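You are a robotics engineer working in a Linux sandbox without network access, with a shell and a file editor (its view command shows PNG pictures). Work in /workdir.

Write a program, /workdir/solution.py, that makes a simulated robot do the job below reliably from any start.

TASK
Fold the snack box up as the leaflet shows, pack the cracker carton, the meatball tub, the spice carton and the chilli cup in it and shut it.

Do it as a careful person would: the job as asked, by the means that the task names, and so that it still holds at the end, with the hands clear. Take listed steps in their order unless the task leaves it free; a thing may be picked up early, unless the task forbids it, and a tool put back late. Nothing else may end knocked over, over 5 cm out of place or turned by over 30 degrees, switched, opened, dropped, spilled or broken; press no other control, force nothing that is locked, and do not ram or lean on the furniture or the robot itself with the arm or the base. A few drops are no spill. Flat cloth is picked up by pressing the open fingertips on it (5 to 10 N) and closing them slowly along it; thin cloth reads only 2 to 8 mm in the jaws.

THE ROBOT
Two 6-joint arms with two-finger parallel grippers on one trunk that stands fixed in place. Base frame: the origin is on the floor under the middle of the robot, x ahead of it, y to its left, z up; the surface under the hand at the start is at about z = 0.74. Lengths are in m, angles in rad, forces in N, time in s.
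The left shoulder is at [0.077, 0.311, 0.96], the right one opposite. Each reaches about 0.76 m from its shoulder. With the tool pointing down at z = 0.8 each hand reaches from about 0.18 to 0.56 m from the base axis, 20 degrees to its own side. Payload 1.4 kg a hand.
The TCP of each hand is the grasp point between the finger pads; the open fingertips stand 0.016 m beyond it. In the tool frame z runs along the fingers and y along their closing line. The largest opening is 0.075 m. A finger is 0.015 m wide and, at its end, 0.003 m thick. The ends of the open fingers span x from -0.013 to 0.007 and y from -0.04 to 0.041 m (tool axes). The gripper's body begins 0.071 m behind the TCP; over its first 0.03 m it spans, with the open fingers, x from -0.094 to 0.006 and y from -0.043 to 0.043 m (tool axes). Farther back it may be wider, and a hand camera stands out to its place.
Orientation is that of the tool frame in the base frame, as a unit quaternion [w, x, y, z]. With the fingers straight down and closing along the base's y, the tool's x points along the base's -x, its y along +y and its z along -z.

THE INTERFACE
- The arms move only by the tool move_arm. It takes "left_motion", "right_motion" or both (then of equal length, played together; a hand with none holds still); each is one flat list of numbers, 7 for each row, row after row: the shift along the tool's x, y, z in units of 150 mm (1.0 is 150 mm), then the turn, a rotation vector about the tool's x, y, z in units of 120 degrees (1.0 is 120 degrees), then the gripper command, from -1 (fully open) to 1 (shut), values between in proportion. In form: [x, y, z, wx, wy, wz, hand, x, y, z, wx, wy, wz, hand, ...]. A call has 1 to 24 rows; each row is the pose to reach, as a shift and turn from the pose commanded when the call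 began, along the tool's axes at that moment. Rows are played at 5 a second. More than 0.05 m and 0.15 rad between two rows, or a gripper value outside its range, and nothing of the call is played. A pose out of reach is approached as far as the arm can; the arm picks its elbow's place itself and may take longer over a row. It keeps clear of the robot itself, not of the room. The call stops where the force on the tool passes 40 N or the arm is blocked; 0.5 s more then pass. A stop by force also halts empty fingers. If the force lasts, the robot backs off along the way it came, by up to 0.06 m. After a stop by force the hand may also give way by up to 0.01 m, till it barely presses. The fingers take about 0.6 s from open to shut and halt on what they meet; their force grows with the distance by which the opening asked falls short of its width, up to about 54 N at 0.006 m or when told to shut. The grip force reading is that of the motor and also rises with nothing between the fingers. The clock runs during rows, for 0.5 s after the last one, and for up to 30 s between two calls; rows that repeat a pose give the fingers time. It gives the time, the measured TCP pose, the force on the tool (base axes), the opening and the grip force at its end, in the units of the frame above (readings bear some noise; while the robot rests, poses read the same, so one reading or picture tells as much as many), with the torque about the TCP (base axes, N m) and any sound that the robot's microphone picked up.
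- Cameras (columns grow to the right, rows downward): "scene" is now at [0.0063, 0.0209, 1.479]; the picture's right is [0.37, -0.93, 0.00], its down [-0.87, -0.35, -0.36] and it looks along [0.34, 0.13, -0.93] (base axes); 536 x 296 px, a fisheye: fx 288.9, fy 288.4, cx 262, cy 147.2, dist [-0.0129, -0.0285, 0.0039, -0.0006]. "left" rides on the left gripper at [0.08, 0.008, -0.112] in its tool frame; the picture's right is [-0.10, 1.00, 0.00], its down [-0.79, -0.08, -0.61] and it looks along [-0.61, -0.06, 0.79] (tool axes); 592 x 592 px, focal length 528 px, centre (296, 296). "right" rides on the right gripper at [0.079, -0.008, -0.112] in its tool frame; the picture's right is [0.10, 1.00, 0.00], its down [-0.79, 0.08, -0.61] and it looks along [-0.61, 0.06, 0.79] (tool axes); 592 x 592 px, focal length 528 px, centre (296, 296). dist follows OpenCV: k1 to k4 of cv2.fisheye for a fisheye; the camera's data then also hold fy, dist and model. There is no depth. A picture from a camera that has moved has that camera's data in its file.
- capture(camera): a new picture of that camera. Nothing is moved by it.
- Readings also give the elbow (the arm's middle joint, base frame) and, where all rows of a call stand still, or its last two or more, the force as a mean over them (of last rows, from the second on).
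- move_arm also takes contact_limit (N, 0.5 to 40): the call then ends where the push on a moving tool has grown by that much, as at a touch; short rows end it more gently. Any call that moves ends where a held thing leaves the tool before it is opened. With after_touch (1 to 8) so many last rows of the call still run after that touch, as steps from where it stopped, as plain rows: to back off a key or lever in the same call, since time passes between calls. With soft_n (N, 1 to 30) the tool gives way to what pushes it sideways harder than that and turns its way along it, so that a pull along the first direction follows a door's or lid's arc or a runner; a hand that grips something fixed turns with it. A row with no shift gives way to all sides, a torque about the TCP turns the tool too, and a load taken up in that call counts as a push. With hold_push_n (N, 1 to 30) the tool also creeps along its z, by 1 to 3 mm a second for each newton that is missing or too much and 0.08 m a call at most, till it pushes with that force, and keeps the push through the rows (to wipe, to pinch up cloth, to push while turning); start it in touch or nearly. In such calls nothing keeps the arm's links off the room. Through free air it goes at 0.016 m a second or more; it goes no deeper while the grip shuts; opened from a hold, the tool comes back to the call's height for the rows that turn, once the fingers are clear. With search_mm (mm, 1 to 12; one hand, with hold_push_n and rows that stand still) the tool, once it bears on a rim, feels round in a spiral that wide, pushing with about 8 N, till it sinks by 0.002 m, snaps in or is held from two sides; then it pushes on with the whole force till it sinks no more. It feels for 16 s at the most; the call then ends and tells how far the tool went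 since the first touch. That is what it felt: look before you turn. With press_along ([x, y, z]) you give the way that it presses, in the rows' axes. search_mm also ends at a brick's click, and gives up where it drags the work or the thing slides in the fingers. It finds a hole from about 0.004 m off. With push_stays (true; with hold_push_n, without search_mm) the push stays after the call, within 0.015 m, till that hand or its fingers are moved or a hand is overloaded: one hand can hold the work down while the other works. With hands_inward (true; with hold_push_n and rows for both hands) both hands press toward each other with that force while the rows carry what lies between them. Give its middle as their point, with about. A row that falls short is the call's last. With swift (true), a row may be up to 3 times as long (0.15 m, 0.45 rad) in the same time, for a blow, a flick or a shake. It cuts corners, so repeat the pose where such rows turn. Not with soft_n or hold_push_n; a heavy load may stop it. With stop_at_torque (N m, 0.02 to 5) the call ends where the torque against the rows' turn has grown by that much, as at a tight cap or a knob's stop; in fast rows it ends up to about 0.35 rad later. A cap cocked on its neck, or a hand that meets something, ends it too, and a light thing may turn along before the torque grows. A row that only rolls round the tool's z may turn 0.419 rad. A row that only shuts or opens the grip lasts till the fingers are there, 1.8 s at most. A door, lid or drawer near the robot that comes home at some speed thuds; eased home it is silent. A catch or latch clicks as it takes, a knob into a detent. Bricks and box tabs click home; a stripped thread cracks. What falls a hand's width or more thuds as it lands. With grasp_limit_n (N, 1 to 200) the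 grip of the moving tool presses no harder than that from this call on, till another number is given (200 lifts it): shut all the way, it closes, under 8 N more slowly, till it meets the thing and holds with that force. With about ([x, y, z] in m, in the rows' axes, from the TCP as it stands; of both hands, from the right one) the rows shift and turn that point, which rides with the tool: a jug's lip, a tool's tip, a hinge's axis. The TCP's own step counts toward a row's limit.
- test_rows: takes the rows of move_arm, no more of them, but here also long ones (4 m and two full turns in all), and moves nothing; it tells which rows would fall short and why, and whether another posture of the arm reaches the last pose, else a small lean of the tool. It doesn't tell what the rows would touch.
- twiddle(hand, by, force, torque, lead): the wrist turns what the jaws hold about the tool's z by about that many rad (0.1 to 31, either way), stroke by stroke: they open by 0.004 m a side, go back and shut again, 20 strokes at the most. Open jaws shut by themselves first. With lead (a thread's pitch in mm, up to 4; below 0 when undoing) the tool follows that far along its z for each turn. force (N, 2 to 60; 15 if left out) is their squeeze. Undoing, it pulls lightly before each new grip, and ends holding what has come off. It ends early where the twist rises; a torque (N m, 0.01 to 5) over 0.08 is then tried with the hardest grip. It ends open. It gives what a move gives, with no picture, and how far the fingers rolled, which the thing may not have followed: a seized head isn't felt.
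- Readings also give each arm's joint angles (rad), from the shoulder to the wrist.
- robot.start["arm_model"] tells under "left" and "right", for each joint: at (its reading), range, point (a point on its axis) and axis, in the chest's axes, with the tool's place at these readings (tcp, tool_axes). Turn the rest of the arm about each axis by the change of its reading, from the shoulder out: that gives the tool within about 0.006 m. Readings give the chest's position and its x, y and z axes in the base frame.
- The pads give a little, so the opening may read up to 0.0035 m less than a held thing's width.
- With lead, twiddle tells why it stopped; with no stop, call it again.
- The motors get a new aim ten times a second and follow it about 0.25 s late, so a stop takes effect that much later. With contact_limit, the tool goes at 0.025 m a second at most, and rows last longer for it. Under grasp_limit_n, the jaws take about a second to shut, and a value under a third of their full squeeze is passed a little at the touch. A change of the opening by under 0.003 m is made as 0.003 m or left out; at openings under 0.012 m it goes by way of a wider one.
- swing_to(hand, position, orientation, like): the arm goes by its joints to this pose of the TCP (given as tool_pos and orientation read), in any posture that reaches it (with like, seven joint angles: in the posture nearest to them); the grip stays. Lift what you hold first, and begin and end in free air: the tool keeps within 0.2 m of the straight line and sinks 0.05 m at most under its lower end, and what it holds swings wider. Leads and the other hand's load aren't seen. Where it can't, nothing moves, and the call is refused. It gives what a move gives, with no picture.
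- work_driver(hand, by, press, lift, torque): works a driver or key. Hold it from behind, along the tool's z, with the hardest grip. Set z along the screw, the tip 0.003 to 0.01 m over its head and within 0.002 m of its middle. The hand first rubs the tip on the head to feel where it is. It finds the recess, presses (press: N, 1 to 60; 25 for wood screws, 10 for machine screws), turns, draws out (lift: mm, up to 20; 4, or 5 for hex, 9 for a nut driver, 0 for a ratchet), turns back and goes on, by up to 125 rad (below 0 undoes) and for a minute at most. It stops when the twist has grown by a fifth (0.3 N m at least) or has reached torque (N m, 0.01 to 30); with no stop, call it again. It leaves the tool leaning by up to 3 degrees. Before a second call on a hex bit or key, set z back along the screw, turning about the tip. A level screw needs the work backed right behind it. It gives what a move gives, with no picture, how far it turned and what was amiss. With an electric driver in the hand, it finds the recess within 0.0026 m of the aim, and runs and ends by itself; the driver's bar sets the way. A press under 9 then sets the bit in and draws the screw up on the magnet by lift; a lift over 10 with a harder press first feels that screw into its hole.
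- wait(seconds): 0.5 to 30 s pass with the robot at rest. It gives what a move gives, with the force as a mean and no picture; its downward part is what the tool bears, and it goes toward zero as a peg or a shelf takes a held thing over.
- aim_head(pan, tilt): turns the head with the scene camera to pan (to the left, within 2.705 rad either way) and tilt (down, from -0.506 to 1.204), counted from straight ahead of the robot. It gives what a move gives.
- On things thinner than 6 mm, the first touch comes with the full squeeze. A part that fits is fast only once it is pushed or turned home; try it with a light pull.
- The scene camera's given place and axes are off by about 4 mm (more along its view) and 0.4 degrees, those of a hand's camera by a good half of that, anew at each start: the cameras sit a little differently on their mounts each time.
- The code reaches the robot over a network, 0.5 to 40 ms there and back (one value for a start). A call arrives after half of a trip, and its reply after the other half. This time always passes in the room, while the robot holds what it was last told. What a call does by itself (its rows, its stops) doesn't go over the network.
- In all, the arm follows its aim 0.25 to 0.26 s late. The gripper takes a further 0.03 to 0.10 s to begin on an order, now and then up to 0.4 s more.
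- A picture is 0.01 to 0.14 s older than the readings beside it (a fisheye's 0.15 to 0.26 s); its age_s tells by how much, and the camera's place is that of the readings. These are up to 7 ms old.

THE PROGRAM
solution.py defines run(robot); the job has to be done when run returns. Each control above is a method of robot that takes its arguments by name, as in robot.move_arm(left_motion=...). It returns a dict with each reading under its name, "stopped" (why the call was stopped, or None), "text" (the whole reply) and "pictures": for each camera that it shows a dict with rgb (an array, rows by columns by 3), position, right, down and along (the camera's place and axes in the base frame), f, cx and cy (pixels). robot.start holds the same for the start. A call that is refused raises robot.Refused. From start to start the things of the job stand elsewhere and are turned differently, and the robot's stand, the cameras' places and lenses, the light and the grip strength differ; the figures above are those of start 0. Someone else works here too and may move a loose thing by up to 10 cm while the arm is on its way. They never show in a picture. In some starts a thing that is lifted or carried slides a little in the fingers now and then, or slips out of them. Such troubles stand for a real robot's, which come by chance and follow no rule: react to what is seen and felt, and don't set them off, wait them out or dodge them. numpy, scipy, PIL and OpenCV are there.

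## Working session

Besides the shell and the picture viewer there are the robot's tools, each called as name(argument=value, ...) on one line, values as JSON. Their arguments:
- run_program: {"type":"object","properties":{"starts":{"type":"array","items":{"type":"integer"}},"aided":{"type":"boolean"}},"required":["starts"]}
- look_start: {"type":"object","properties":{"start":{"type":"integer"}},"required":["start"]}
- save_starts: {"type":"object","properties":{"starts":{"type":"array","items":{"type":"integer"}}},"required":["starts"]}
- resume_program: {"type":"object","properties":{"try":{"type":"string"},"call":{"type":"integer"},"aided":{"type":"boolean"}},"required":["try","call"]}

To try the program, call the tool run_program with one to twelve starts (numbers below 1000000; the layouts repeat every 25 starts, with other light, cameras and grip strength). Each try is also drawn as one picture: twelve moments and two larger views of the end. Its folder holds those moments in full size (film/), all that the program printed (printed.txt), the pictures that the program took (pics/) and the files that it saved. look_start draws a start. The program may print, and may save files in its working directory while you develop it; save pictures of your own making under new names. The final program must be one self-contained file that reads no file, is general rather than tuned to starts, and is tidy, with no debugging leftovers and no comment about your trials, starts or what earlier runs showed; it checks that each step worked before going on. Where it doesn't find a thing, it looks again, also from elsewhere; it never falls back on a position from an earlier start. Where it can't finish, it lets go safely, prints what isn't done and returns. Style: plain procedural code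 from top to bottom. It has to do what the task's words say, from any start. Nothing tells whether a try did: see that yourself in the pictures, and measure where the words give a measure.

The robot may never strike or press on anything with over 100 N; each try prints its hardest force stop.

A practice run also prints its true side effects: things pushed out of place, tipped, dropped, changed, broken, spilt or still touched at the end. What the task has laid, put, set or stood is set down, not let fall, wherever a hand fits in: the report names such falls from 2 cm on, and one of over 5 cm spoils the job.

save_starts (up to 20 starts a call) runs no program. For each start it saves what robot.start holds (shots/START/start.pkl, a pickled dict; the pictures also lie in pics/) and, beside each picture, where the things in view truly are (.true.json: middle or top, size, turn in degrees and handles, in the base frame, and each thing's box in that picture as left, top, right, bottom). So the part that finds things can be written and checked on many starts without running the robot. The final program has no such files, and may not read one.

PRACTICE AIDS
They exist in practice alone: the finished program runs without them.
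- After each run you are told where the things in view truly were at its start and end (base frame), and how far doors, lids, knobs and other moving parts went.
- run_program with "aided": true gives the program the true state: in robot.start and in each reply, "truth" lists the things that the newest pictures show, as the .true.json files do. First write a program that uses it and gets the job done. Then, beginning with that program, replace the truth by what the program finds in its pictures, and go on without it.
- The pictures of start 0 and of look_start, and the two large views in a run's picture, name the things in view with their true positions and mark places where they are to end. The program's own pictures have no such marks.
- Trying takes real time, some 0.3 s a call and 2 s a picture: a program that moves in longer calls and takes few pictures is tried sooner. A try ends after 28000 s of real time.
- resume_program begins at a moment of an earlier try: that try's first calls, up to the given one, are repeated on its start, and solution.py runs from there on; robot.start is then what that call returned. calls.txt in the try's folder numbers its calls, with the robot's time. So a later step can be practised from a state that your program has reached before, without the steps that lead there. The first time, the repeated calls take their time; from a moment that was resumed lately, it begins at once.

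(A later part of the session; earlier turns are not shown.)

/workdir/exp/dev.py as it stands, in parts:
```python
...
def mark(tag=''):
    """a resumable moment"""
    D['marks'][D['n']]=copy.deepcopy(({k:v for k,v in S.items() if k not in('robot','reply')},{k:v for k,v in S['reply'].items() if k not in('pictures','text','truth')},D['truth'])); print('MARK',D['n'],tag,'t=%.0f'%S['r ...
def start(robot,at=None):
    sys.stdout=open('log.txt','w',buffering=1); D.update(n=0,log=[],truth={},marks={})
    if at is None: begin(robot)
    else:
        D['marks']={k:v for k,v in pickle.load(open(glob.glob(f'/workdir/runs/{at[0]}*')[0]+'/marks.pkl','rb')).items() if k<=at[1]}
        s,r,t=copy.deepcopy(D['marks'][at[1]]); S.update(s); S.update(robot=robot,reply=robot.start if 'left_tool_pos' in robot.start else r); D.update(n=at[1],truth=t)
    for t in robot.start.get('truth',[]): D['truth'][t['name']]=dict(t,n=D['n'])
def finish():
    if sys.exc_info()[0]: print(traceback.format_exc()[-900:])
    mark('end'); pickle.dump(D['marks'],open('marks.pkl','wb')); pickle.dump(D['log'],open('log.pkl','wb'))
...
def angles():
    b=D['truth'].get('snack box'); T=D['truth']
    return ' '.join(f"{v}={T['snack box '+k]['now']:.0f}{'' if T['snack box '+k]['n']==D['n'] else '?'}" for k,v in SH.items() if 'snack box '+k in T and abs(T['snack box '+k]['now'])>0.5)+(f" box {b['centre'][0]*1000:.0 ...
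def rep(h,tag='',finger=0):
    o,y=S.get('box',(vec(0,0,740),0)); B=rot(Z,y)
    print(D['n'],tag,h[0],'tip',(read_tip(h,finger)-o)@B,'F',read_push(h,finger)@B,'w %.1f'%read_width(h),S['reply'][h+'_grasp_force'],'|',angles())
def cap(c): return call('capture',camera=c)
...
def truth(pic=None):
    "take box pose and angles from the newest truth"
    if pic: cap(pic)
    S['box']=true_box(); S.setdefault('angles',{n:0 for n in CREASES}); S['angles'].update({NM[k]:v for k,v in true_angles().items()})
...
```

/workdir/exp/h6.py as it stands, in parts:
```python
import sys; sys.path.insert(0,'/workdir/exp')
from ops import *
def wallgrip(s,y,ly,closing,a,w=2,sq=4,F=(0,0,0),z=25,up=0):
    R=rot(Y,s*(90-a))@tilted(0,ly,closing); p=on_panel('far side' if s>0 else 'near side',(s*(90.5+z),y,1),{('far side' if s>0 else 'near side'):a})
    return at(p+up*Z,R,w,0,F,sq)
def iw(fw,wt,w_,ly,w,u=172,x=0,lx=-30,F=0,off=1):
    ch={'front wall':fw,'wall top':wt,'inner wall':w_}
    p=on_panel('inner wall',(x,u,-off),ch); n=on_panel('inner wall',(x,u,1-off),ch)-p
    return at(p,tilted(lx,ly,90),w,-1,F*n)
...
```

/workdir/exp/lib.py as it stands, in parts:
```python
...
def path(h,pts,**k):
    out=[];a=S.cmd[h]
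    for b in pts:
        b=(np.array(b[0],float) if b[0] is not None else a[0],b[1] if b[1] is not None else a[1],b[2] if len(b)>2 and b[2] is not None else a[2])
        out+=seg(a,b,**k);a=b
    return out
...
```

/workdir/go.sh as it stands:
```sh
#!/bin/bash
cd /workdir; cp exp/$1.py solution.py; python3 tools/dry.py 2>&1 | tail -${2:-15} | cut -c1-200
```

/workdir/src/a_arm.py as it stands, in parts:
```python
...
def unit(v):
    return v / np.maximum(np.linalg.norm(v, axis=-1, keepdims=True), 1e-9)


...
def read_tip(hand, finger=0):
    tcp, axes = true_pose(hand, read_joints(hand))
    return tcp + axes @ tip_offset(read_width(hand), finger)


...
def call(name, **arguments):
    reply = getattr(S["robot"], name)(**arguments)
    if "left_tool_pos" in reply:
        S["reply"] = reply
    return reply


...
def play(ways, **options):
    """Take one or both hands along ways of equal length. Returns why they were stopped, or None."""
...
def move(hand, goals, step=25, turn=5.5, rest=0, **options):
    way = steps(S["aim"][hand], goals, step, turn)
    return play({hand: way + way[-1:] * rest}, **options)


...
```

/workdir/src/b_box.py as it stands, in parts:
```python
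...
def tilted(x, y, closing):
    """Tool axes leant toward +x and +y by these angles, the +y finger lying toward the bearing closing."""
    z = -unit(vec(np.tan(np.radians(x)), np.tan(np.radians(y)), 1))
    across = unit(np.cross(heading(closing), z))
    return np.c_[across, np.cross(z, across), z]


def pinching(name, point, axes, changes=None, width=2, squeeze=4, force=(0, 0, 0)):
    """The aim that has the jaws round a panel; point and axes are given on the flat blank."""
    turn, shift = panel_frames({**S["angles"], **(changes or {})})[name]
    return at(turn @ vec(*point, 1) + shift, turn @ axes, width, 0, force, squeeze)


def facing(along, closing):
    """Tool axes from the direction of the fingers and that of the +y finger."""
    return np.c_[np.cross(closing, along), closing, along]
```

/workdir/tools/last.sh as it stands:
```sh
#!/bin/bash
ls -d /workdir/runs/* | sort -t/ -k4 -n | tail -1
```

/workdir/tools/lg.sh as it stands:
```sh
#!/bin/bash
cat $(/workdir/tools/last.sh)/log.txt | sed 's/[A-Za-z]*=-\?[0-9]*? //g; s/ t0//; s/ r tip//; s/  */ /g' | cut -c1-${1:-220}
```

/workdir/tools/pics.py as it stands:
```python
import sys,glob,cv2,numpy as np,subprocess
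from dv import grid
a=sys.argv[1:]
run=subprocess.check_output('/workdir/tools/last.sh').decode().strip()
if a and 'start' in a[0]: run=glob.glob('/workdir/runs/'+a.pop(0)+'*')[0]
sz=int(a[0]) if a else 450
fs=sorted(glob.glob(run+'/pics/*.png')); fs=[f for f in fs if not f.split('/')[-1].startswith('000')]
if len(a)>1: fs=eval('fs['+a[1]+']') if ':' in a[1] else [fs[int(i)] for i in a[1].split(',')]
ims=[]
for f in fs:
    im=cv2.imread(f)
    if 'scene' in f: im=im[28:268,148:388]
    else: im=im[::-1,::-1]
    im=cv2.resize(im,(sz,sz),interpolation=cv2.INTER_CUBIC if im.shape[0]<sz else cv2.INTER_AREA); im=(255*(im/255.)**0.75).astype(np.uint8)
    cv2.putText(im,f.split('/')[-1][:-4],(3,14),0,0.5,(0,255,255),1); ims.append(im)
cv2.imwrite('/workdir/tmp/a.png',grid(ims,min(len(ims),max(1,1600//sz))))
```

resume_program(try="059_start4", call=174, aided=true)

```text
start 4: the program ran to its end; ended at 291 s after 42 calls; force stops 0; side effects: snack box inner is still touched; snack box left side is still touched; snack box left back ear is still touched; picture: runs/061_start4/film.png
truly, at the start (base frame, m): snack box middle [0.392, -0.187, 0.741], turned -180.0 degrees; cracker carton middle [0.344, 0.103, 0.761], turned 144.0 degrees; snack box inside top [0.392, -0.189, 0.743], turned -180.0 degrees; meatball tub middle [0.513, 0.233, 0.762], turned 144.0 degrees; spice carton middle [0.437, 0.128, 0.76], turned 144.0 degrees; chilli cup middle [0.414, 0.225, 0.761], turned 144.0 degrees; snack box right front ear middle [0.275, -0.08, 0.741], turned to -0.0 degrees (shut 90.0, open 0.0); snack box right side middle [0.275, -0.187, 0.741], turned to 0.0 degrees (shut 90.0, open 0.0); goods board middle [0.426, 0.173, 0.746], turned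 144.0 degrees; snack box front wall middle [0.391, -0.081, 0.741], turned to -0.0 degrees (shut 90.0, open 0.0); snack box wall top middle [0.391, -0.053, 0.741], turned to -0.0 degrees (shut 90.0, open 0.0); snack box inner wall middle [0.391, -0.025, 0.741], turned to -0.0 degrees (shut 90.0, open 0.0); snack box right back ear middle [0.276, -0.293, 0.741], turned to 0.0 degrees (shut 90.0, open 0.0); snack box back wall middle [0.392, -0.293, 0.741], turned to -0.0 degrees (shut 90.0, open 0.0); snack box left front ear middle [0.507, -0.079, 0.741], turned to -0.0 degrees (shut 90.0, open 0.0); snack box left side middle [0.508, -0.186, 0.741], turned to 0.0 degrees (shut 90.0, open 0.0)
truly, at the end (base frame, m): snack box middle [0.379, -0.238, 0.741], turned -178.0 degrees; cracker carton middle [0.344, 0.103, 0.761], turned 144.0 degrees; snack box inside top [0.379, -0.24, 0.743], turned -178.0 degrees; snack box inner wall middle [0.377, -0.183, 0.807], turned to 11.4 degrees (shut 90.0, open 0.0); snack box wall top middle [0.376, -0.16, 0.793], turned to 48.6 degrees (shut 90.0, open 0.0); snack box left back ear middle [0.475, -0.341, 0.766], turned to -0.7 degrees (shut 90.0, open 0.0); snack box left side middle [0.471, -0.235, 0.766], turned to 88.1 degrees (shut 90.0, open 0.0); snack box front wall middle [0.376, -0.157, 0.766], turned to 90.5 degrees (shut 90.0, open 0.0); snack box back wall middle [0.382, -0.344, 0.742], turned to 0.0 degrees (shut 90.0, open 0.0); snack box right side middle [0.279, -0.241, 0.765], turned to 71.6 degrees (shut 90.0, open 0.0); snack box left lid wing middle [0.491, -0.445, 0.742], turned to 0.9 degrees (shut 90.0, open 0.0); snack box lid middle [0.385, -0.445, 0.742], turned to -0.0 degrees (shut 90.0, open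 0.0); snack box leaflet middle [0.697, -0.283, 0.873], turned -101.0 degrees; snack box right lid wing middle [0.28, -0.452, 0.742], turned to 0.1 degrees (shut 90.0, open 0.0); snack box lid flap middle [0.388, -0.542, 0.742], turned to 0.1 degrees (shut 90.0, open 0.0); goods board middle [0.426, 0.173, 0.746], turned 144.0 degrees
truly, parts that move: snack box right front ear turns from 90 (shut) to 0 (open) degrees: -0 at the start, -0 to 108.3 on the way, 108 at the end; snack box right side turns from 90 (shut) to 0 (open) degrees: 0 at the start, 0 to 71.6 on the way, 71.6 at the end; snack box front wall turns from 90 (shut) to 0 (open) degrees: -0 at the start, -0 to 91.1 on the way, 90.5 at the end; snack box wall top turns from 90 (shut) to 0 (open) degrees: -0 at the start, -0 to 48.6 on the way, 48.6 at the end; snack box inner wall turns from 90 (shut) to 0 (open) degrees: -0 at the start, -0 to 14 on the way, 11.4 at the end; snack box right back ear turns from 90 (shut) to 0 (open) degrees: 0 at the start, 0 to 0 on the way, 0 at the end; snack box back wall turns from 90 (shut) to 0 (open) degrees: -0 at the start, -0 to 0.1 on the way, 0 at the end; snack box left front ear turns from 90 (shut) to 0 (open) degrees: -0 at the start, -0 to 69.5 on the way, 69.5 at the end
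```

```bash
cd /workdir; tools/lg.sh; cd tools; python3 pics.py
```

```text
175 down [102.2 -51.6 19.6] F [ -0.3 -0.2 -12.5] w 2.1 52.1 | Sn=71 Sf=72 Efn=70 Eff=70 Ebf=-1 FW=10 WT=5 IW=4 Wf=1 box 381 -235 2 y1 t1
185 miss 3.0 l tip [ -0.3 149.7 36.5] F [ 1.6 -5.7 -1.6] w 0.0 33.1 | Sn=71 Sf=70 Efn=70 Eff=70 Ebf=-1 FW=22 WT=16 IW=14 Wf=1 box 380 -237 0 y1
191 miss 2.2 l tip [ 1.5 132.2 54. ] F [-0.9 -1.1 0.9] w 0.0 33.3 | Sn=71 Sf=70 Efn=70 Eff=70 Ebf=-1 FW=44 WT=10 IW=8 Wf=1 box 380 -237 0 y1
195 miss 3.3 l tip [ -1.5 115.4 66.3] F [-0.6 -1.5 0.6] w 0.0 33.5 | Sn=68 Sf=70 Efn=74 Ebf=-1 FW=57 WT=9 IW=6 Wf=1 box 379 -237 0 y2
198 miss 1.9 l tip [-1.6 95.1 73.9] F [ 0.1 -2.6 -0.2] w 0.0 32.7 | Sn=67 Sf=70 Efn=82 Ebf=-1 FW=73 WT=8 IW=6 Wf=1 box 379 -237 0 y2
201 miss 2.1 l tip [-1.7 76.2 75.9] F [-0.4 -1.9 0.3] w 0.0 33.1 | Sn=67 Sf=70 Efn=90 Ebf=-1 FW=89 WT=7 IW=4 Wf=1 box 379 -237 0 y2
MARK 202 fw t=281
203 up [ 91.4 -54.3 21.7] F [ -0.1 0.5 -13.4] w 2.1 51.9 | Sn=67 Sf=88 Efn=90 Ebf=-1 FW=89 WT=7 IW=4 Wf=1 box 379 -237 0 y2
210 miss 5.2 l tip [-0.4 57.2 71.2] F [ 2.6 -7. -2.4] w 0.0 32.7 | Sn=68 Sf=88 Efn=105 Ebf=-1 FW=91 WT=39 IW=11 Wf=1 box 379 -238 0 y2
215 miss 15.3 l tip [ 3.9 38.6 76.5] F [-1.4 0.3 -2.8] w 8.1 0.6 | Sn=72 Sf=88 Efn=108 Ebf=-1 FW=90 WT=49 IW=11 Wf=1 box 379 -238 0 y2
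FAIL stuck
MARK 216 end t=291
```

View /workdir/tmp/a.png

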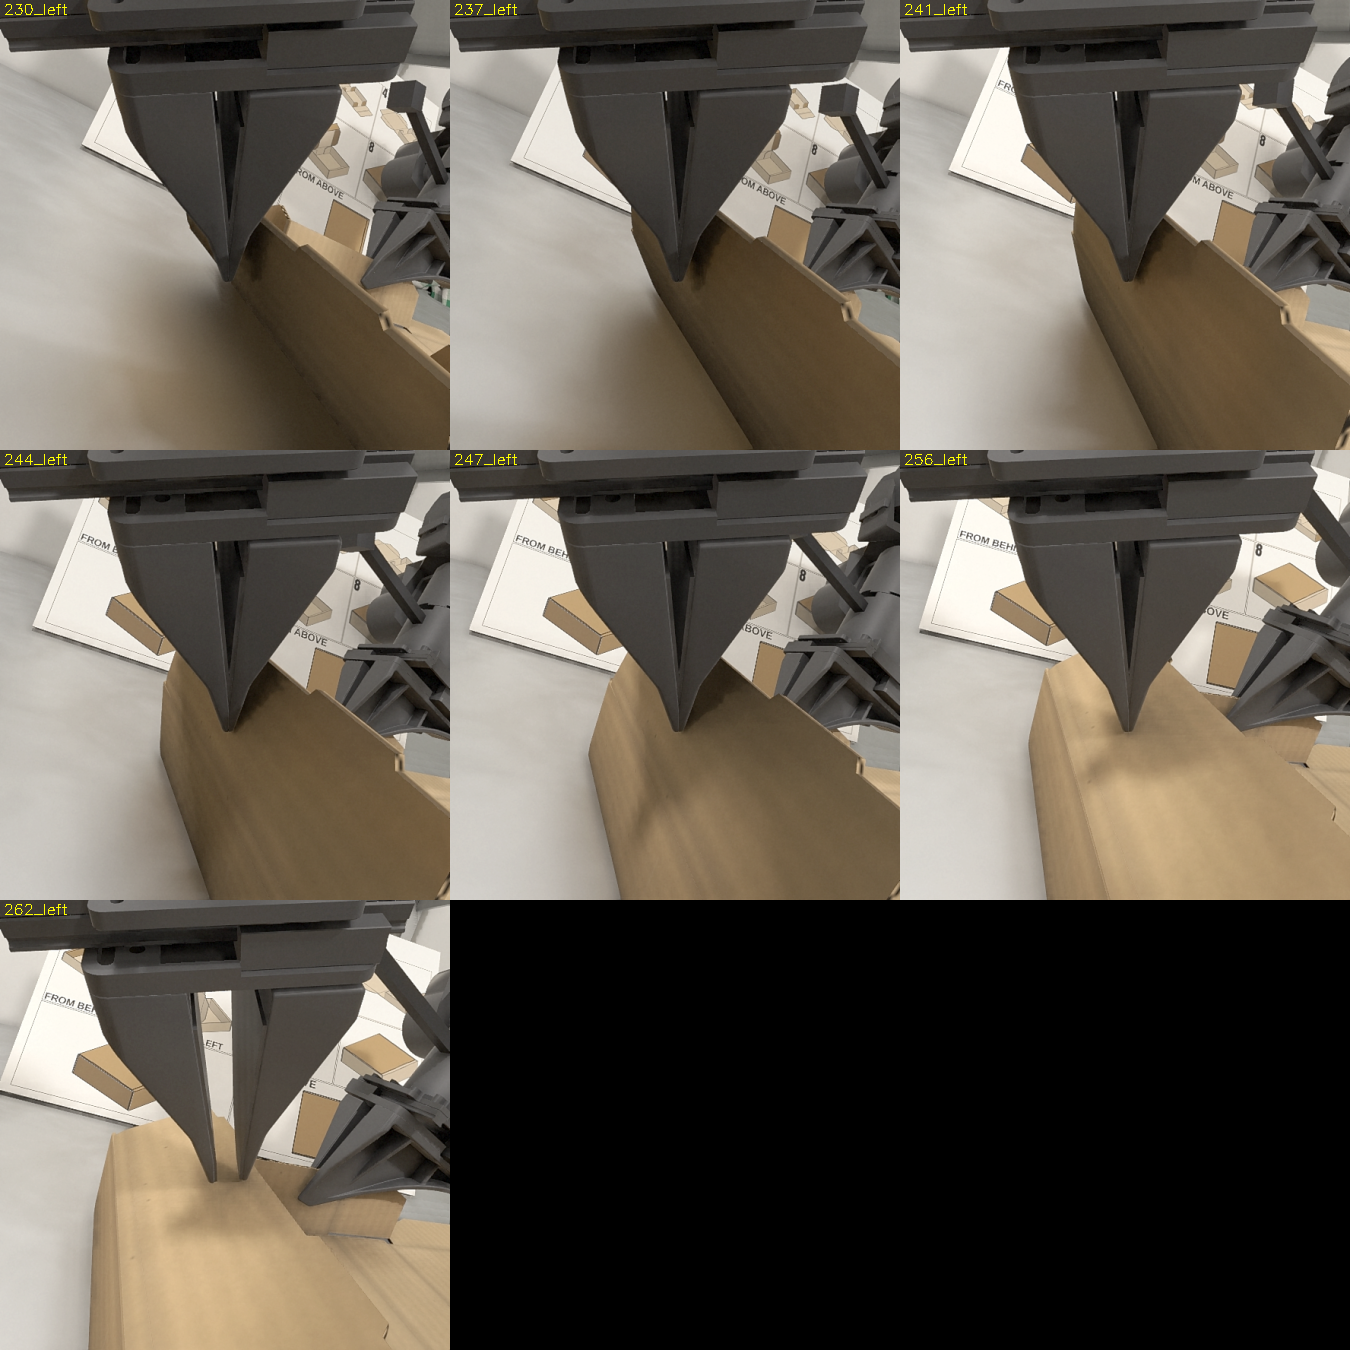

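```bash
cd /workdir; cat tools/pics.py tools/crop.py; ls runs/061_start4/film runs/061_start4/pics
```

```text
import sys,glob,cv2,numpy as np,subprocess
from dv import grid
a=sys.argv[1:]
run=subprocess.check_output('/workdir/tools/last.sh').decode().strip()
if a and 'start' in a[0]: run=glob.glob('/workdir/runs/'+a.pop(0)+'*')[0]
sz=int(a[0]) if a else 450
fs=sorted(glob.glob(run+'/pics/*.png')); fs=[f for f in fs if not f.split('/')[-1].startswith('000')]
if len(a)>1: fs=eval('fs['+a[1]+']') if ':' in a[1] else [fs[int(i)] for i in a[1].split(',')]
ims=[]
for f in fs:
    im=cv2.imread(f)
    if 'scene' in f: im=im[28:268,148:388]
    else: im=im[::-1,::-1]
    im=cv2.resize(im,(sz,sz),interpolation=cv2.INTER_CUBIC if im.shape[0]<sz else cv2.INTER_AREA); im=(255*(im/255.)**0.75).astype(np.uint8)
    cv2.putText(im,f.split('/')[-1][:-4],(3,14),0,0.5,(0,255,255),1); ims.append(im)
cv2.imwrite('/workdir/tmp/a.png',grid(ims,min(len(ims),max(1,1600//sz))))
"""crop.py x0 y0 x1 y1 scale cols [slice] [cam]: crops of the last run's pictures -> tmp/a.png"""
import sys,glob,cv2,numpy as np,subprocess
from dv import grid
a=sys.argv[1:]; run=subprocess.check_output('/workdir/tools/last.sh').decode().strip()
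fs=[f for f in sorted(glob.glob(run+'/pics/*.png')) if not f.split('/')[-1].startswith('000') and (a[7] in f.split('/')[-1] if len(a)>7 else 'scene' not in f)]
if len(a)>6: fs=eval('fs['+a[6]+']')
x0,y0,x1,y1=map(int,a[:4]); ims=[]
for f in fs:
    im=cv2.imread(f)
    if 'scene' not in f: im=im[::-1,::-1]
    im=cv2.resize(im[y0:y1,x0:x1],None,fx=float(a[4]),fy=float(a[4]),interpolation=cv2.INTER_CUBIC); im=(255*(im/255.)**0.7).astype(np.uint8)
    cv2.putText(im,f.split('/')[-1][:-4],(3,14),0,0.5,(0,255,255),1); ims.append(im)
cv2.imwrite('/workdir/tmp/a.png',grid(ims,int(a[5])))
runs/061_start4/film:
00_261s.png
01_261s.png
02_274s.png
03_274s.png
04_274s.png
05_274s.png
06_289s.png
07_289s.png
08_289s.png
09_289s.png
10_291s.png
11_291s.png

runs/061_start4/pics:
230_left.json
230_left.png
237_left.json
237_left.png
241_left.json
241_left.png
244_left.json
244_left.png
247_left.json
247_left.png
256_left.json
256_left.png
262_left.json
262_left.png
```

```bash
cd /workdir; cat >> exp/ops.py <<'EOF'

def shove(h,way,most=10,close=4,tries=4):
    "push along each aim's force direction, harder until the tip gets there"
    need=np.linalg.norm(way[0]['force'])
    for g in way:
        n=unit(g['force'])
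        for _ in range(tries):
            play({h:[dict(g,force=n*need)]})
            miss=(g['tip']-read_tip(h,g['finger']))@n
            need=np.clip(need+0.2*miss,0,most)
            if miss<close: break
        if miss>14: break
    rep(h,'need %.1f miss %.1f'%(need,miss),g['finger']); return miss
EOF
cat > exp/h7.py <<'EOF'
import sys; sys.path.insert(0,'/workdir/exp')
from h6 import *
def run(robot):
    start(robot,('061',202)); h='right'; l='left'
    try:
        G=lambda a,**k:wallgrip(1,-50,-22,0,a,**k)
        move(h,[G(88,F=(0,0,-16))],step=10); rep(h,'up')
        def sig(s,ly,w,F): 
            wt=min(90,0.7*s); return iw(90,wt,s-wt,ly,w,166,F=F,off=1.5)
        for P in ([(25,28,5,3),(45,22,25,3)],[(60,16,45,5),(75,10,55,5)],[(90,5,55,6),(102,2,52,6)],[(115,0,47,6)]):
            m=shove(l,[sig(*p) for p in P],most=12); cap('left')
            if m>14: raise Exception('stuck')
        R=tilted(-30,0,90)
        for z,w,F in((28,36,7),(22,27,5),(17,18,3),(15,9,2)):
            move(l,[at([0,83,z],R,w,1,(0,0,-F))],step=5,rest=1,grasp_limit_n=40); rep(l,w,1); cap('left')
        move(l,[at([0,83,15],R,9,1,(0,0,-2),9)],rest=3); rep(l,w,1); cap('left'); print(S['reply']['text'][-300:])
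        mark('rolled')
        move(l,[at([0,92,15],R,30,1)],rest=2); rep(l,'open',1); cap('left'); move(l,[at([0,92,80],R,30,1)]); cap('left'); print(angles()); 
        move(h,[G(88,w=30,sq=0)],rest=2); move(h,[G(88,w=30,sq=0,up=50)]); truth('scene'); print(angles()); mark('free')
    except Exception as e: print('FAIL',e)
    finally: finish()
EOF
./go.sh h7 12
```

```text
(no output)
```

resume_program(try="061_start4", call=202, aided=true)

```text
start 4: the program ran to its end; ended at 308 s after 36 calls; force stops 0; side effects: snack box inner is still touched; picture: runs/062_start4/film.png
truly, at the start (base frame, m): snack box middle [0.392, -0.187, 0.741], turned -180.0 degrees; cracker carton middle [0.344, 0.103, 0.761], turned 144.0 degrees; snack box inside top [0.392, -0.189, 0.743], turned -180.0 degrees; meatball tub middle [0.513, 0.233, 0.762], turned 144.0 degrees; spice carton middle [0.437, 0.128, 0.76], turned 144.0 degrees; chilli cup middle [0.414, 0.225, 0.761], turned 144.0 degrees; snack box right front ear middle [0.275, -0.08, 0.741], turned to -0.0 degrees (shut 90.0, open 0.0); snack box right side middle [0.275, -0.187, 0.741], turned to 0.0 degrees (shut 90.0, open 0.0); goods board middle [0.426, 0.173, 0.746], turned 144.0 degrees; snack box front wall middle [0.391, -0.081, 0.741], turned to -0.0 degrees (shut 90.0, open 0.0); snack box wall top middle [0.391, -0.053, 0.741], turned to -0.0 degrees (shut 90.0, open 0.0); snack box inner wall middle [0.391, -0.025, 0.741], turned to -0.0 degrees (shut 90.0, open 0.0); snack box right back ear middle [0.276, -0.293, 0.741], turned to 0.0 degrees (shut 90.0, open 0.0); snack box back wall middle [0.392, -0.293, 0.741], turned to -0.0 degrees (shut 90.0, open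 0.0); snack box left front ear middle [0.507, -0.079, 0.741], turned to -0.0 degrees (shut 90.0, open 0.0); snack box left side middle [0.508, -0.186, 0.741], turned to 0.0 degrees (shut 90.0, open 0.0)
truly, at the end (base frame, m): snack box middle [0.372, -0.246, 0.742], turned -179.0 degrees; snack box inside top [0.372, -0.248, 0.743], turned -179.0 degrees; meatball tub middle [0.513, 0.233, 0.762], turned 144.0 degrees; chilli cup middle [0.414, 0.225, 0.761], turned 144.0 degrees; snack box inner wall middle [0.371, -0.165, 0.81], turned to 3.0 degrees (shut 90.0, open 0.0); snack box wall top middle [0.371, -0.148, 0.789], turned to 60.7 degrees (shut 90.0, open 0.0); snack box front wall middle [0.371, -0.155, 0.764], turned to 67.1 degrees (shut 90.0, open 0.0); snack box left side middle [0.47, -0.245, 0.765], turned to 75.8 degrees (shut 90.0, open 0.0); snack box left back ear middle [0.472, -0.351, 0.765], turned to -0.6 degrees (shut 90.0, open 0.0); snack box back wall middle [0.374, -0.352, 0.742], turned to -0.0 degrees (shut 90.0, open 0.0); snack box right side middle [0.274, -0.247, 0.765], turned to 72.8 degrees (shut 90.0, open 0.0); snack box left lid wing middle [0.481, -0.455, 0.742], turned to 0.9 degrees (shut 90.0, open 0.0); snack box lid middle [0.375, -0.453, 0.741], turned to -0.0 degrees (shut 90.0, open 0.0); snack box leaflet middle [0.697, -0.283, 0.873], turned -101.0 degrees; snack box right lid wing middle [0.269, -0.458, 0.742], turned to 0.1 degrees (shut 90.0, open 0.0); snack box lid flap middle [0.376, -0.55, 0.742], turned to 0.1 degrees (shut 90.0, open 0.0)
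truly, parts that move: snack box right front ear turns from 90 (shut) to 0 (open) degrees: -0 at the start, -0 to 122.7 on the way, 81.3 at the end; snack box right side turns from 90 (shut) to 0 (open) degrees: 0 at the start, 0 to 91.6 on the way, 72.8 at the end; snack box front wall turns from 90 (shut) to 0 (open) degrees: -0 at the start, -0 to 90.7 on the way, 67.1 at the end; snack box wall top turns from 90 (shut) to 0 (open) degrees: -0 at the start, -0 to 87.1 on the way, 60.7 at the end; snack box inner wall turns from 90 (shut) to 0 (open) degrees: -0 at the start, -0 to 14 on the way, 3 at the end; snack box right back ear turns from 90 (shut) to 0 (open) degrees: 0 at the start, 0 to 0 on the way, 0 at the end; snack box back wall turns from 90 (shut) to 0 (open) degrees: -0 at the start, -0 to 0.1 on the way, -0 at the end; snack box left front ear turns from 90 (shut) to 0 (open) degrees: -0 at the start, -0 to 89.6 on the way, 89.6 at the end
```

```bash
cd /workdir; tools/lg.sh; cd tools; python3 pics.py 390
```

```text
203 up [ 91.3 -53.3 21.5] F [ -0.1 0.3 -15.2] w 2.1 52.3 | Sn=67 Sf=88 Efn=90 Ebf=-1 FW=89 WT=7 IW=4 Wf=1 box 379 -237 0 y2
207 need 6.0 miss 3.9 l tip [-3.6 68.2 74.8] F [ 1.2 -5.5 -5. ] w 24.4 0.1 | Sn=67 Sf=88 Efn=95 Ebf=-1 FW=91 WT=15 IW=9 Wf=1 box 378 -238 0 y2
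211 need 6.6 miss 1.8 l tip [-4.4 56.6 63.9] F [ 1.7 -3.6 -8.2] w 54.9 0.0 | Sn=70 Sf=88 Efn=111 Ebf=-1 FW=91 WT=50 IW=12 Wf=1 box 377 -239 0 y2
216 need 9.4 miss 2.2 l tip [-4.3 55.6 53. ] F [ 1.6 0. -11.2] w 51.9 0.2 | Sn=84 Sf=89 Efn=122 Ebf=-1 FW=91 WT=75 IW=10 Wf=1 box 377 -239 0 y2
220 need 9.2 miss 3.6 l tip [-3.3 57.1 49.7] F [ 2.8 0.6 -12.7] w 46.9 0.3 | Sn=91 Sf=89 Efn=122 Ebf=-1 FW=90 WT=85 IW=9 Wf=1 box 377 -239 0 y2
222 36 l tip [-4.9 87.7 50.3] F [ 4.5 -2.5 -14.3] w 34.8 0.2 | Sn=92 Sf=89 Efn=121 Ebf=-1 FW=90 WT=87 IW=9 Wf=1 box 378 -239 0 y2
224 27 l tip [-1.2 82.2 50.5] F [ 3.8 -2. -12.1] w 27.1 0.1 | Sn=92 Sf=89 Efn=121 Ebf=-1 FW=90 WT=87 IW=8 Wf=1 box 378 -239 0 y2
226 18 l tip [-0.3 76.5 50.7] F [ 4. -2. -11.1] w 19.1 5.7 | Sn=91 Sf=89 Efn=120 Ebf=-1 FW=90 WT=87 IW=7 Wf=1 box 378 -239 0 y2
228 9 l tip [ 0. 74.3 51.9] F [ 4.2 -2.2 -10.9] w 9.9 2.2 | Sn=88 Sf=89 Efn=111 Ebf=-1 FW=91 WT=86 IW=3 Wf=1 box 378 -239 0 y2
230 9 l tip [ 1.5 66.5 52.4] F [ 3.9 -2. -10.4] w 0.0 27.5 | Sn=88 Sf=89 Efn=108 Ebf=-1 FW=90 WT=85 IW=2 Wf=1 box 378 -239 0 y2
.0, 1.574, 0.785, 1.234, 1.283]
right_elbow: [0.2721, -0.347, 1.135]
left joints allow a turn about the tool's z of: [3.142, -1.047]
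chest position: [-0.0003, 0.0002, 0.9599]
chest axes: [[1.0, 0.0, 0.0004], [0.0, 1.0, -0.0002], [-0.0004, 0.0002, 1.0]]
head pan, tilt: [-0.401, 1.098]
stops so far: 1
MARK 231 rolled t=303
232 open l tip [ 2.6 73.1 53.1] F [ 3.6 -0.5 -8. ] w 29.8 0.1 | Sn=88 Sf=89 Efn=98 Ebf=-1 FW=85 WT=87 IW=4 Wf=1 box 378 -239 0 y2
Sn=73 Sf=89 Efn=83 Ebf=-1 FW=71 WT=61 IW=3 Wf=1 box 378 -239 0 y2
Sn=73 Sf=76 Ebf=-1 FW=67 WT=61 IW=3 Wf=1 box 372 -246 0 y1
MARK 238 free t=308
MARK 238 end t=308
```

View /workdir/tmp/a.png

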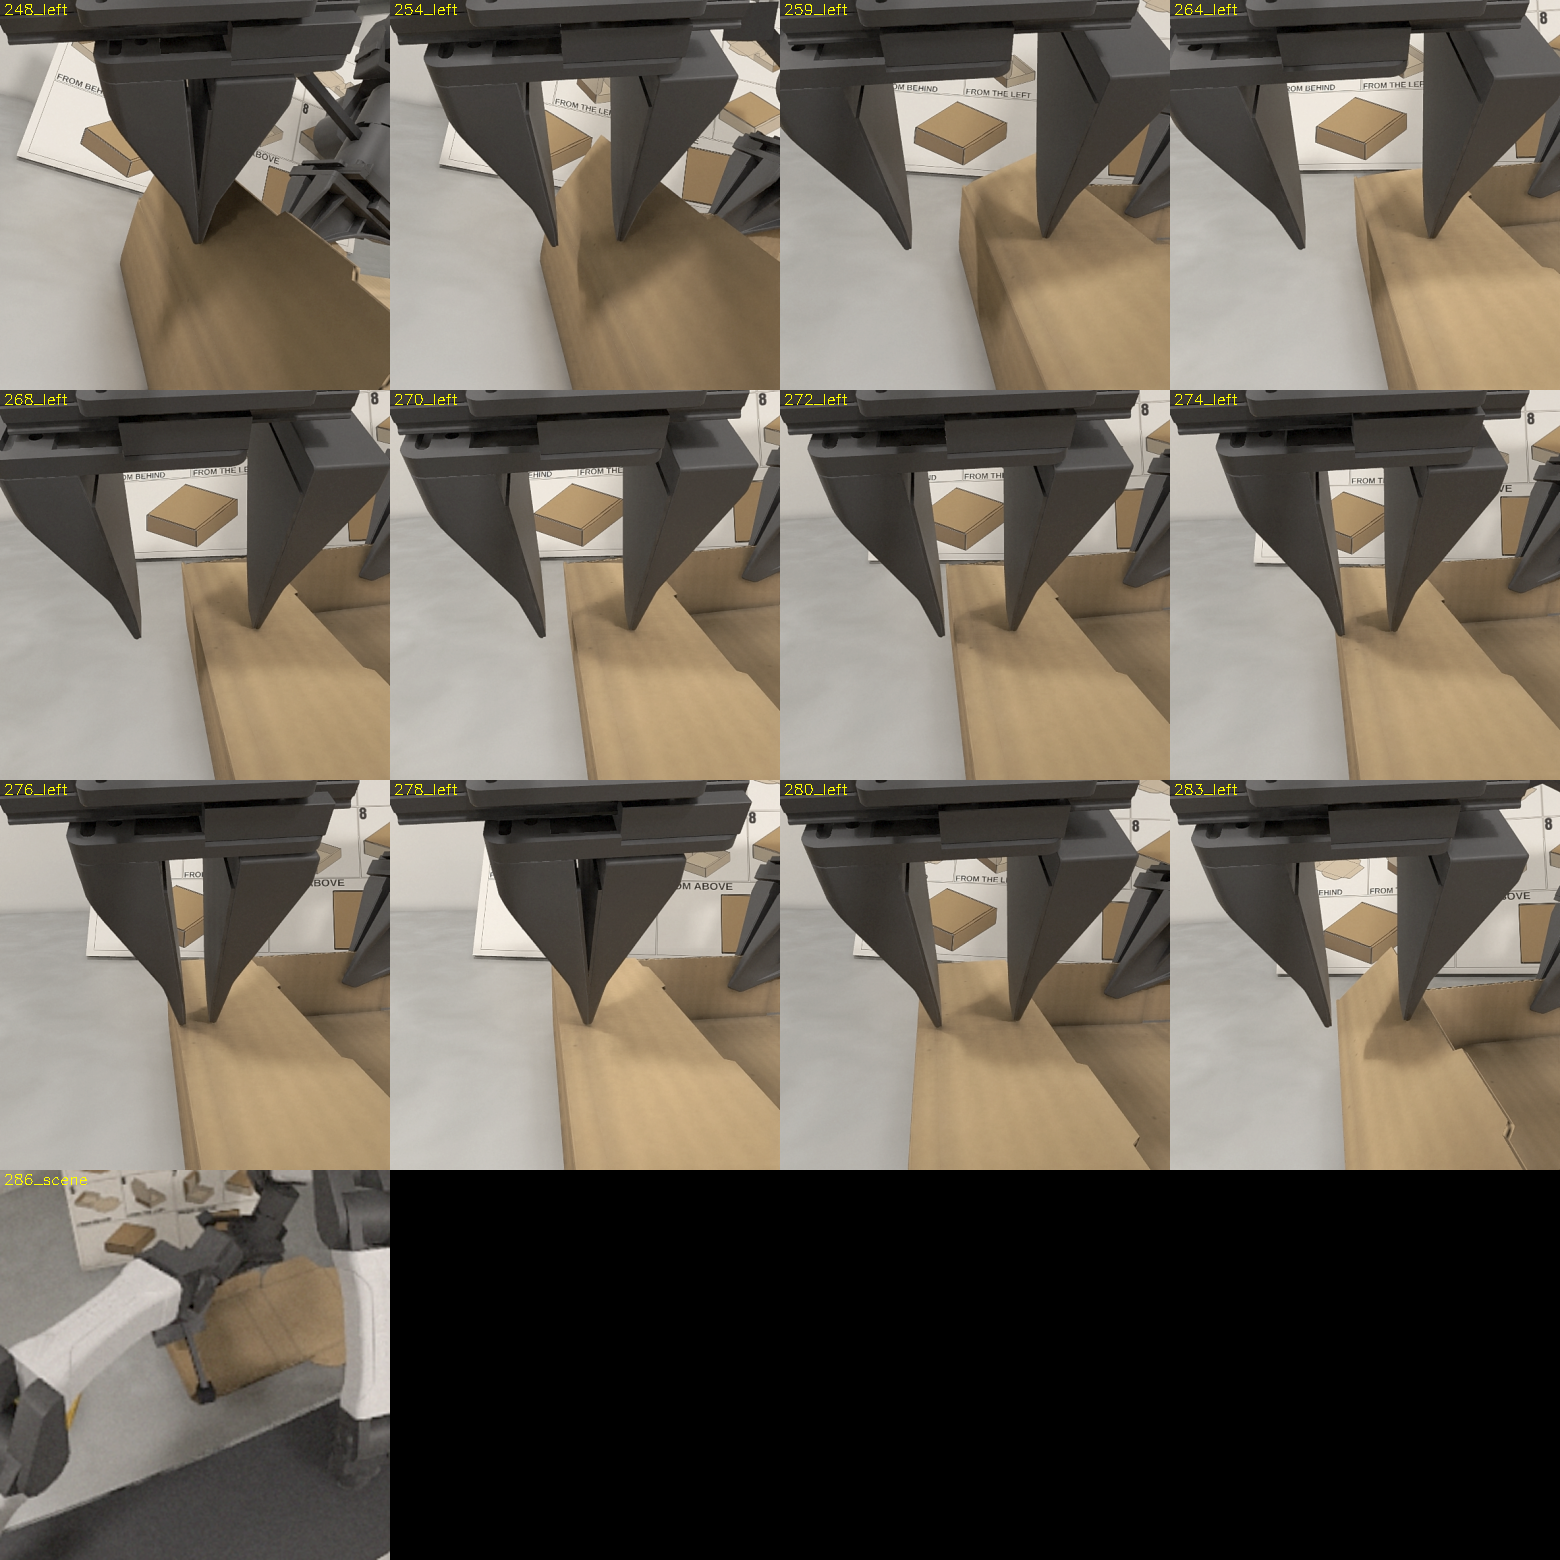

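```bash
cd /workdir
grep -l -E "S[nf]=1[34][0-9]" runs/*/log.txt | while read f; do echo $f; grep -E -A2 "S[nf]=1(3[3-9]|[4-9][0-9])" $f | cut -c1-170 | tail -6; done | tail -60; cat runs/0[12]*/printed.txt | grep -i -E "torn|spoil|broken" | head
```

```text
runs/021_start4/log.txt
102 tilted r tip [ 95.1 -27.8  21.1] err [21.9  4.5 28.2] F [-2.5, -2.1, 4.2] w 2.9 22.8 | Sn=-0 Sf=139 Eff=-3 Ebn=-0 Ebf=-3 FW=-0 WT=0 BW=0 L=-0 Wf=0 box [0.285, -0.206,
104 back r tip [131.8 -27.   33.1] err [40.6  3.  23.4] F [0.4, 0.4, 13.3] w 2.2 24.8 | Sn=-0 Sf=86 Eff=-1 Ebf=-1 FW=0 WT=0 IW=0 BW=0 L=-0 Wf=0 box [0.296, -0.204, 0.741]
   rest 72.0
runs/024_start4/log.txt
149 170 r tip [66.8 -7.9 20.6] F [-2.  -0.2 -8.4] w 0.0 22.4 | Sn=0 Sf=138 Efn=1 Eff=-4 Ebn=0 Ebf=-4 FW=-0 WT=0 IW=-0 BW=0 box [0.382, -0.194, 0.741] 179.0 t0
152 180 r tip [66.6 -7.  11.3] F [ -3.1  -1.1 -18. ] w 0.0 22.3 | Sn=0 Sf=142 Efn=1 Eff=-10 Ebf=-11 FW=-0 WT=0 IW=-0 BW=0 L=-0 box [0.382, -0.194, 0.741] 179.0 t0
154 180 r tip [65.7 -7.  10.1] F [ -3.6  -1.2 -20.2] w 0.0 22.4 | Sn=0 Sf=143 Efn=1 Eff=-14 Ebn=0 Ebf=-14 FW=-0 IW=-0 BW=0 L=-0 Wf=0 box [0.382, -0.194, 0.741] 179.0 t0
155 170 r tip [65.3 -7.4 10. ] F [ -5.5  -0.6 -18.5] w 0.0 22.2 | Sn=0 Sf=144 Efn=1 Eff=-16 Ebn=0 Ebf=-17 FW=-0 IW=-0 BW=0 L=-0 Wf=0 box [0.382, -0.194, 0.741] 179.0 t0
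  >> 156 stops so far: 1
  >> 156 stopped in row 2 (right hand): the arm was blocked; the commanded pose is now the measured one
runs/031_start4/log.txt
runs/055_start4/log.txt
72 miss 1.5 r tip [61.4 29.9 26.5] F [-1.7  1.9 -5.2] w 58.7 0.8 | Sf=136 Efn=1 Eff=-4 Ebf=-4 Wf=1? box 364 -238 0 y-2 t0
rest Sf=75 Efn=1 Eff=-1 Ebf=-1 Wf=1? box 364 -238 0 y-2 t0
MARK 77 far up t=96
runs/056_start4/log.txt
122 miss 4.1 r tip [-58.4 -28.6  25.9] F [ 1.7  0.9 -4.5] w 60.1 0.3 | Sn=136 Sf=75 Efn=-3 Eff=-1 Ebn=-3 Ebf=-1 L=2? Wf=1? box 428 -238 0 y2 t0
rest Sn=75 Sf=75 Efn=-1 Eff=-1 Ebn=-1 Ebf=-1 L=2? Wf=1? box 428 -238 0 y2 t0
MARK 127 near up t=155
```

```bash
cd /workdir; cat > exp/h8.py <<'EOF'
import sys; sys.path.insert(0,'/workdir/exp')
from h6 import *
def run(robot):
    start(robot,('055',85)); h='right'; l='left'
    try:
        s=1
        def P(a,w=2,sq=4,z=30): 
            return pinching('far side',(91.5+z,0),facing(-X,-Z),{'far side':a},w,sq)
        move(h,[P(85,30,0,70),P(85,30,0)]); move(h,[P(85)],rest=3,grasp_limit_n=50); rep(h,'pinch')
        for top in (130,142,150,158):
            move(h,[P(a) for a in np.linspace(90,top,6)],rest=1); rep(h,top)
            move(h,[P(a) for a in np.linspace(top,85,6)]); move(h,[P(85,25,0)],rest=3); rep(h,'rest')
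            move(h,[P(85)],rest=3)
        move(h,[P(120)]); 
        move(h,[P(a) for a in np.linspace(120,150,4)],rest=1); call('wait',seconds=8); rep(h,'wait')
        move(h,[P(a) for a in np.linspace(150,90,6)]); move(h,[P(90,25,0)],rest=3); rep(h,'rest')
    except Exception as e: print('FAIL',e)
    finally: finish()
EOF
./go.sh h8 12
```

```text
call 100 ['run:11'] row 14 right unreachable [ 0.5 -0.2  0.8] q=[ 0.1  0.9  2.7 -1.6  1.7  1.6] .. row 16 right unreachable [ 0.5 -0.2  0.8] q=[ 0.1  1.1  2.6 -1.8  1.7  1.6]
call 101 ['run:12'] row 0 right unreachable [ 0.5 -0.2  0.8] q=[ 0.1  1.1  2.7 -1.8  1.7  1.6] .. row 1 right unreachable [ 0.5 -0.2  0.8] q=[ 0.1  0.9  2.7 -1.6  1.7  1.6]
```

resume_program(try="055_start4", call=85, aided=true)

```text
start 4: the program ran to its end; ended at 166 s after 25 calls; force stops 0; side effects: none; picture: runs/063_start4/film.png
truly, at the start (base frame, m): snack box middle [0.392, -0.187, 0.741], turned -180.0 degrees; cracker carton middle [0.344, 0.103, 0.761], turned 144.0 degrees; snack box inside top [0.392, -0.189, 0.743], turned -180.0 degrees; meatball tub middle [0.513, 0.233, 0.762], turned 144.0 degrees; spice carton middle [0.437, 0.128, 0.76], turned 144.0 degrees; chilli cup middle [0.414, 0.225, 0.761], turned 144.0 degrees; snack box right front ear middle [0.275, -0.08, 0.741], turned to -0.0 degrees (shut 90.0, open 0.0); snack box right side middle [0.275, -0.187, 0.741], turned to 0.0 degrees (shut 90.0, open 0.0); goods board middle [0.426, 0.173, 0.746], turned 144.0 degrees; snack box front wall middle [0.391, -0.081, 0.741], turned to -0.0 degrees (shut 90.0, open 0.0); snack box wall top middle [0.391, -0.053, 0.741], turned to -0.0 degrees (shut 90.0, open 0.0); snack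 box inner wall middle [0.391, -0.025, 0.741], turned to -0.0 degrees (shut 90.0, open 0.0); snack box right back ear middle [0.276, -0.293, 0.741], turned to 0.0 degrees (shut 90.0, open 0.0); snack box back wall middle [0.392, -0.293, 0.741], turned to -0.0 degrees (shut 90.0, open 0.0); snack box left front ear middle [0.507, -0.079, 0.741], turned to -0.0 degrees (shut 90.0, open 0.0); snack box left side middle [0.508, -0.186, 0.741], turned to 0.0 degrees (shut 90.0, open 0.0)
truly, at the end (base frame, m): snack box middle [0.419, -0.231, 0.742], turned -180.0 degrees; cracker carton middle [0.344, 0.103, 0.761], turned 144.0 degrees; snack box inside top [0.419, -0.232, 0.743], turned -180.0 degrees; meatball tub middle [0.513, 0.233, 0.762], turned 144.0 degrees; spice carton middle [0.437, 0.128, 0.76], turned 144.0 degrees; chilli cup middle [0.414, 0.225, 0.761], turned 144.0 degrees; snack box left side middle [0.511, -0.23, 0.766], turned to 88.4 degrees (shut 90.0, open 0.0); snack box left back ear middle [0.518, -0.335, 0.766], turned to -13.6 degrees (shut 90.0, open 0.0); snack box left front ear middle [0.518, -0.124, 0.766], turned to -13.3 degrees (shut 90.0, open 0.0); snack box back wall middle [0.419, -0.337, 0.742], turned to -0.1 degrees (shut 90.0, open 0.0); snack box front wall middle [0.419, -0.124, 0.742], turned to 0.2 degrees (shut 90.0, open 0.0); snack box wall top middle [0.419, -0.096, 0.742], turned to 0.1 degrees (shut 90.0, open 0.0); snack box leaflet middle [0.692, -0.283, 0.873], turned -102.0 degrees; snack box inner wall middle [0.419, -0.069, 0.742], turned to -0.0 degrees (shut 90.0, open 0.0); snack box right side middle [0.303, -0.231, 0.742], turned to 1.3 degrees (shut 90.0, open 0.0); snack box left lid wing middle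 [0.525, -0.441, 0.742], turned to 1.2 degrees (shut 90.0, open 0.0)
truly, parts that move: snack box right front ear turns from 90 (shut) to 0 (open) degrees: -0 at the start, -0 to 1 on the way, 0.8 at the end; snack box right side turns from 90 (shut) to 0 (open) degrees: 0 at the start, 0 to 2.3 on the way, 1.3 at the end; snack box front wall turns from 90 (shut) to 0 (open) degrees: -0 at the start, -0.1 to 0.3 on the way, 0.2 at the end; snack box wall top turns from 90 (shut) to 0 (open) degrees: -0 at the start, -0 to 0.1 on the way, 0.1 at the end; snack box inner wall turns from 90 (shut) to 0 (open) degrees: -0 at the start, -0 to -0 on the way, -0 at the end; snack box right back ear turns from 90 (shut) to 0 (open) degrees: 0 at the start, 0 to 0.2 on the way, 0.2 at the end; snack box back wall turns from 90 (shut) to 0 (open) degrees: -0 at the start, -0.2 to 0.6 on the way, -0.1 at the end; snack box left front ear turns from 90 (shut) to 0 (open) degrees: -0 at the start, -28.1 to -0 on the way, -13.3 at the end
```

```bash
cd /workdir; tools/lg.sh
```

```text
87 pinch [90.6 -0.5 32.2] F [ 0.6 0.1 -1. ] w 2.1 52.2 | Sf=84 Eff=-1 Ebf=-1 Wf=1 box 413 -236 1 y0
88 130 [74.1 -0.2 25.8] F [-0.4 0.3 0. ] w 2.2 52.0 | Sf=130 Efn=1 Eff=-1 Ebf=-1 box 422 -237 0 y-1
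90 rest [92.7 -1. 32. ] F [ 0.2 0.2 -0.5] w 25.2 0.0 | Sf=75 Eff=-1 Ebf=-1 Wf=1 box 418 -235 1 y0
92 142 [71.2 0.4 25.3] F [ 1.6 0.6 -2.1] w 2.4 52.5 | Sn=1 Sf=140 Efn=1 Eff=-6 Ebf=-6 box 422 -235 2 y0 t1
94 rest [91.1 -0.4 29.7] F [ 0.2 -0.1 0.6] w 25.2 0.1 | Sn=1 Sf=79 Eff=-1 Ebf=-1 Wf=1 box 420 -233 1 y0
96 150 [69.6 0.1 25.3] F [ 1.4 0.5 -1.5] w 3.7 52.0 | Sn=2 Sf=143 Efn=1 Eff=-12 Ebf=-12 box 419 -234 3 y0 t2
98 rest [95.2 0.3 31.8] F [ 0.1 -0. -0.9] w 25.0 0.0 | Sn=1 Sf=82 Eff=-4 Ebf=-4 Wf=1 box 417 -232 1 y0
 >> 100 right hand out of reach, approached as far as the arm can: row 16 (row 16: joint 4 at its end (1 is at the shoulder); short by 0.003 m and 0.122 rad)
101 158 [69.4 -0.4 25.8] F [ 0.4 0.1 -0.1] w 3.0 51.7 | Sn=2 Sf=147 Efn=1 Eff=-21 Ebf=-21 box 420 -233 4 y0 t2
 >> 102 right hand out of reach, approached as far as the arm can: row 1 (row 1: joint 4 at its end (1 is at the shoulder); short by 0.017 m and 0.087 rad)
104 rest [93.8 -0. 32.7] F [ 0.2 0. -0.7] w 25.8 0.0 | Sn=1 Sf=86 Eff=-9 Ebf=-10 Wf=1 box 416 -231 1 y0
108 wait [68.5 0.1 23.4] F [ 1.3 0.2 -1.1] w 2.2 51.5 | Sn=2 Sf=148 Efn=1 Eff=-28 Ebf=-29 box 421 -233 3 y0 t2
110 rest [91. 0.8 31.3] F [ 0.5 0.4 -0.9] w 25.2 0.1 | Sn=1 Sf=88 Eff=-13 Ebf=-14 Wf=1 box 419 -231 1 y0
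MARK 110 end t=166
```

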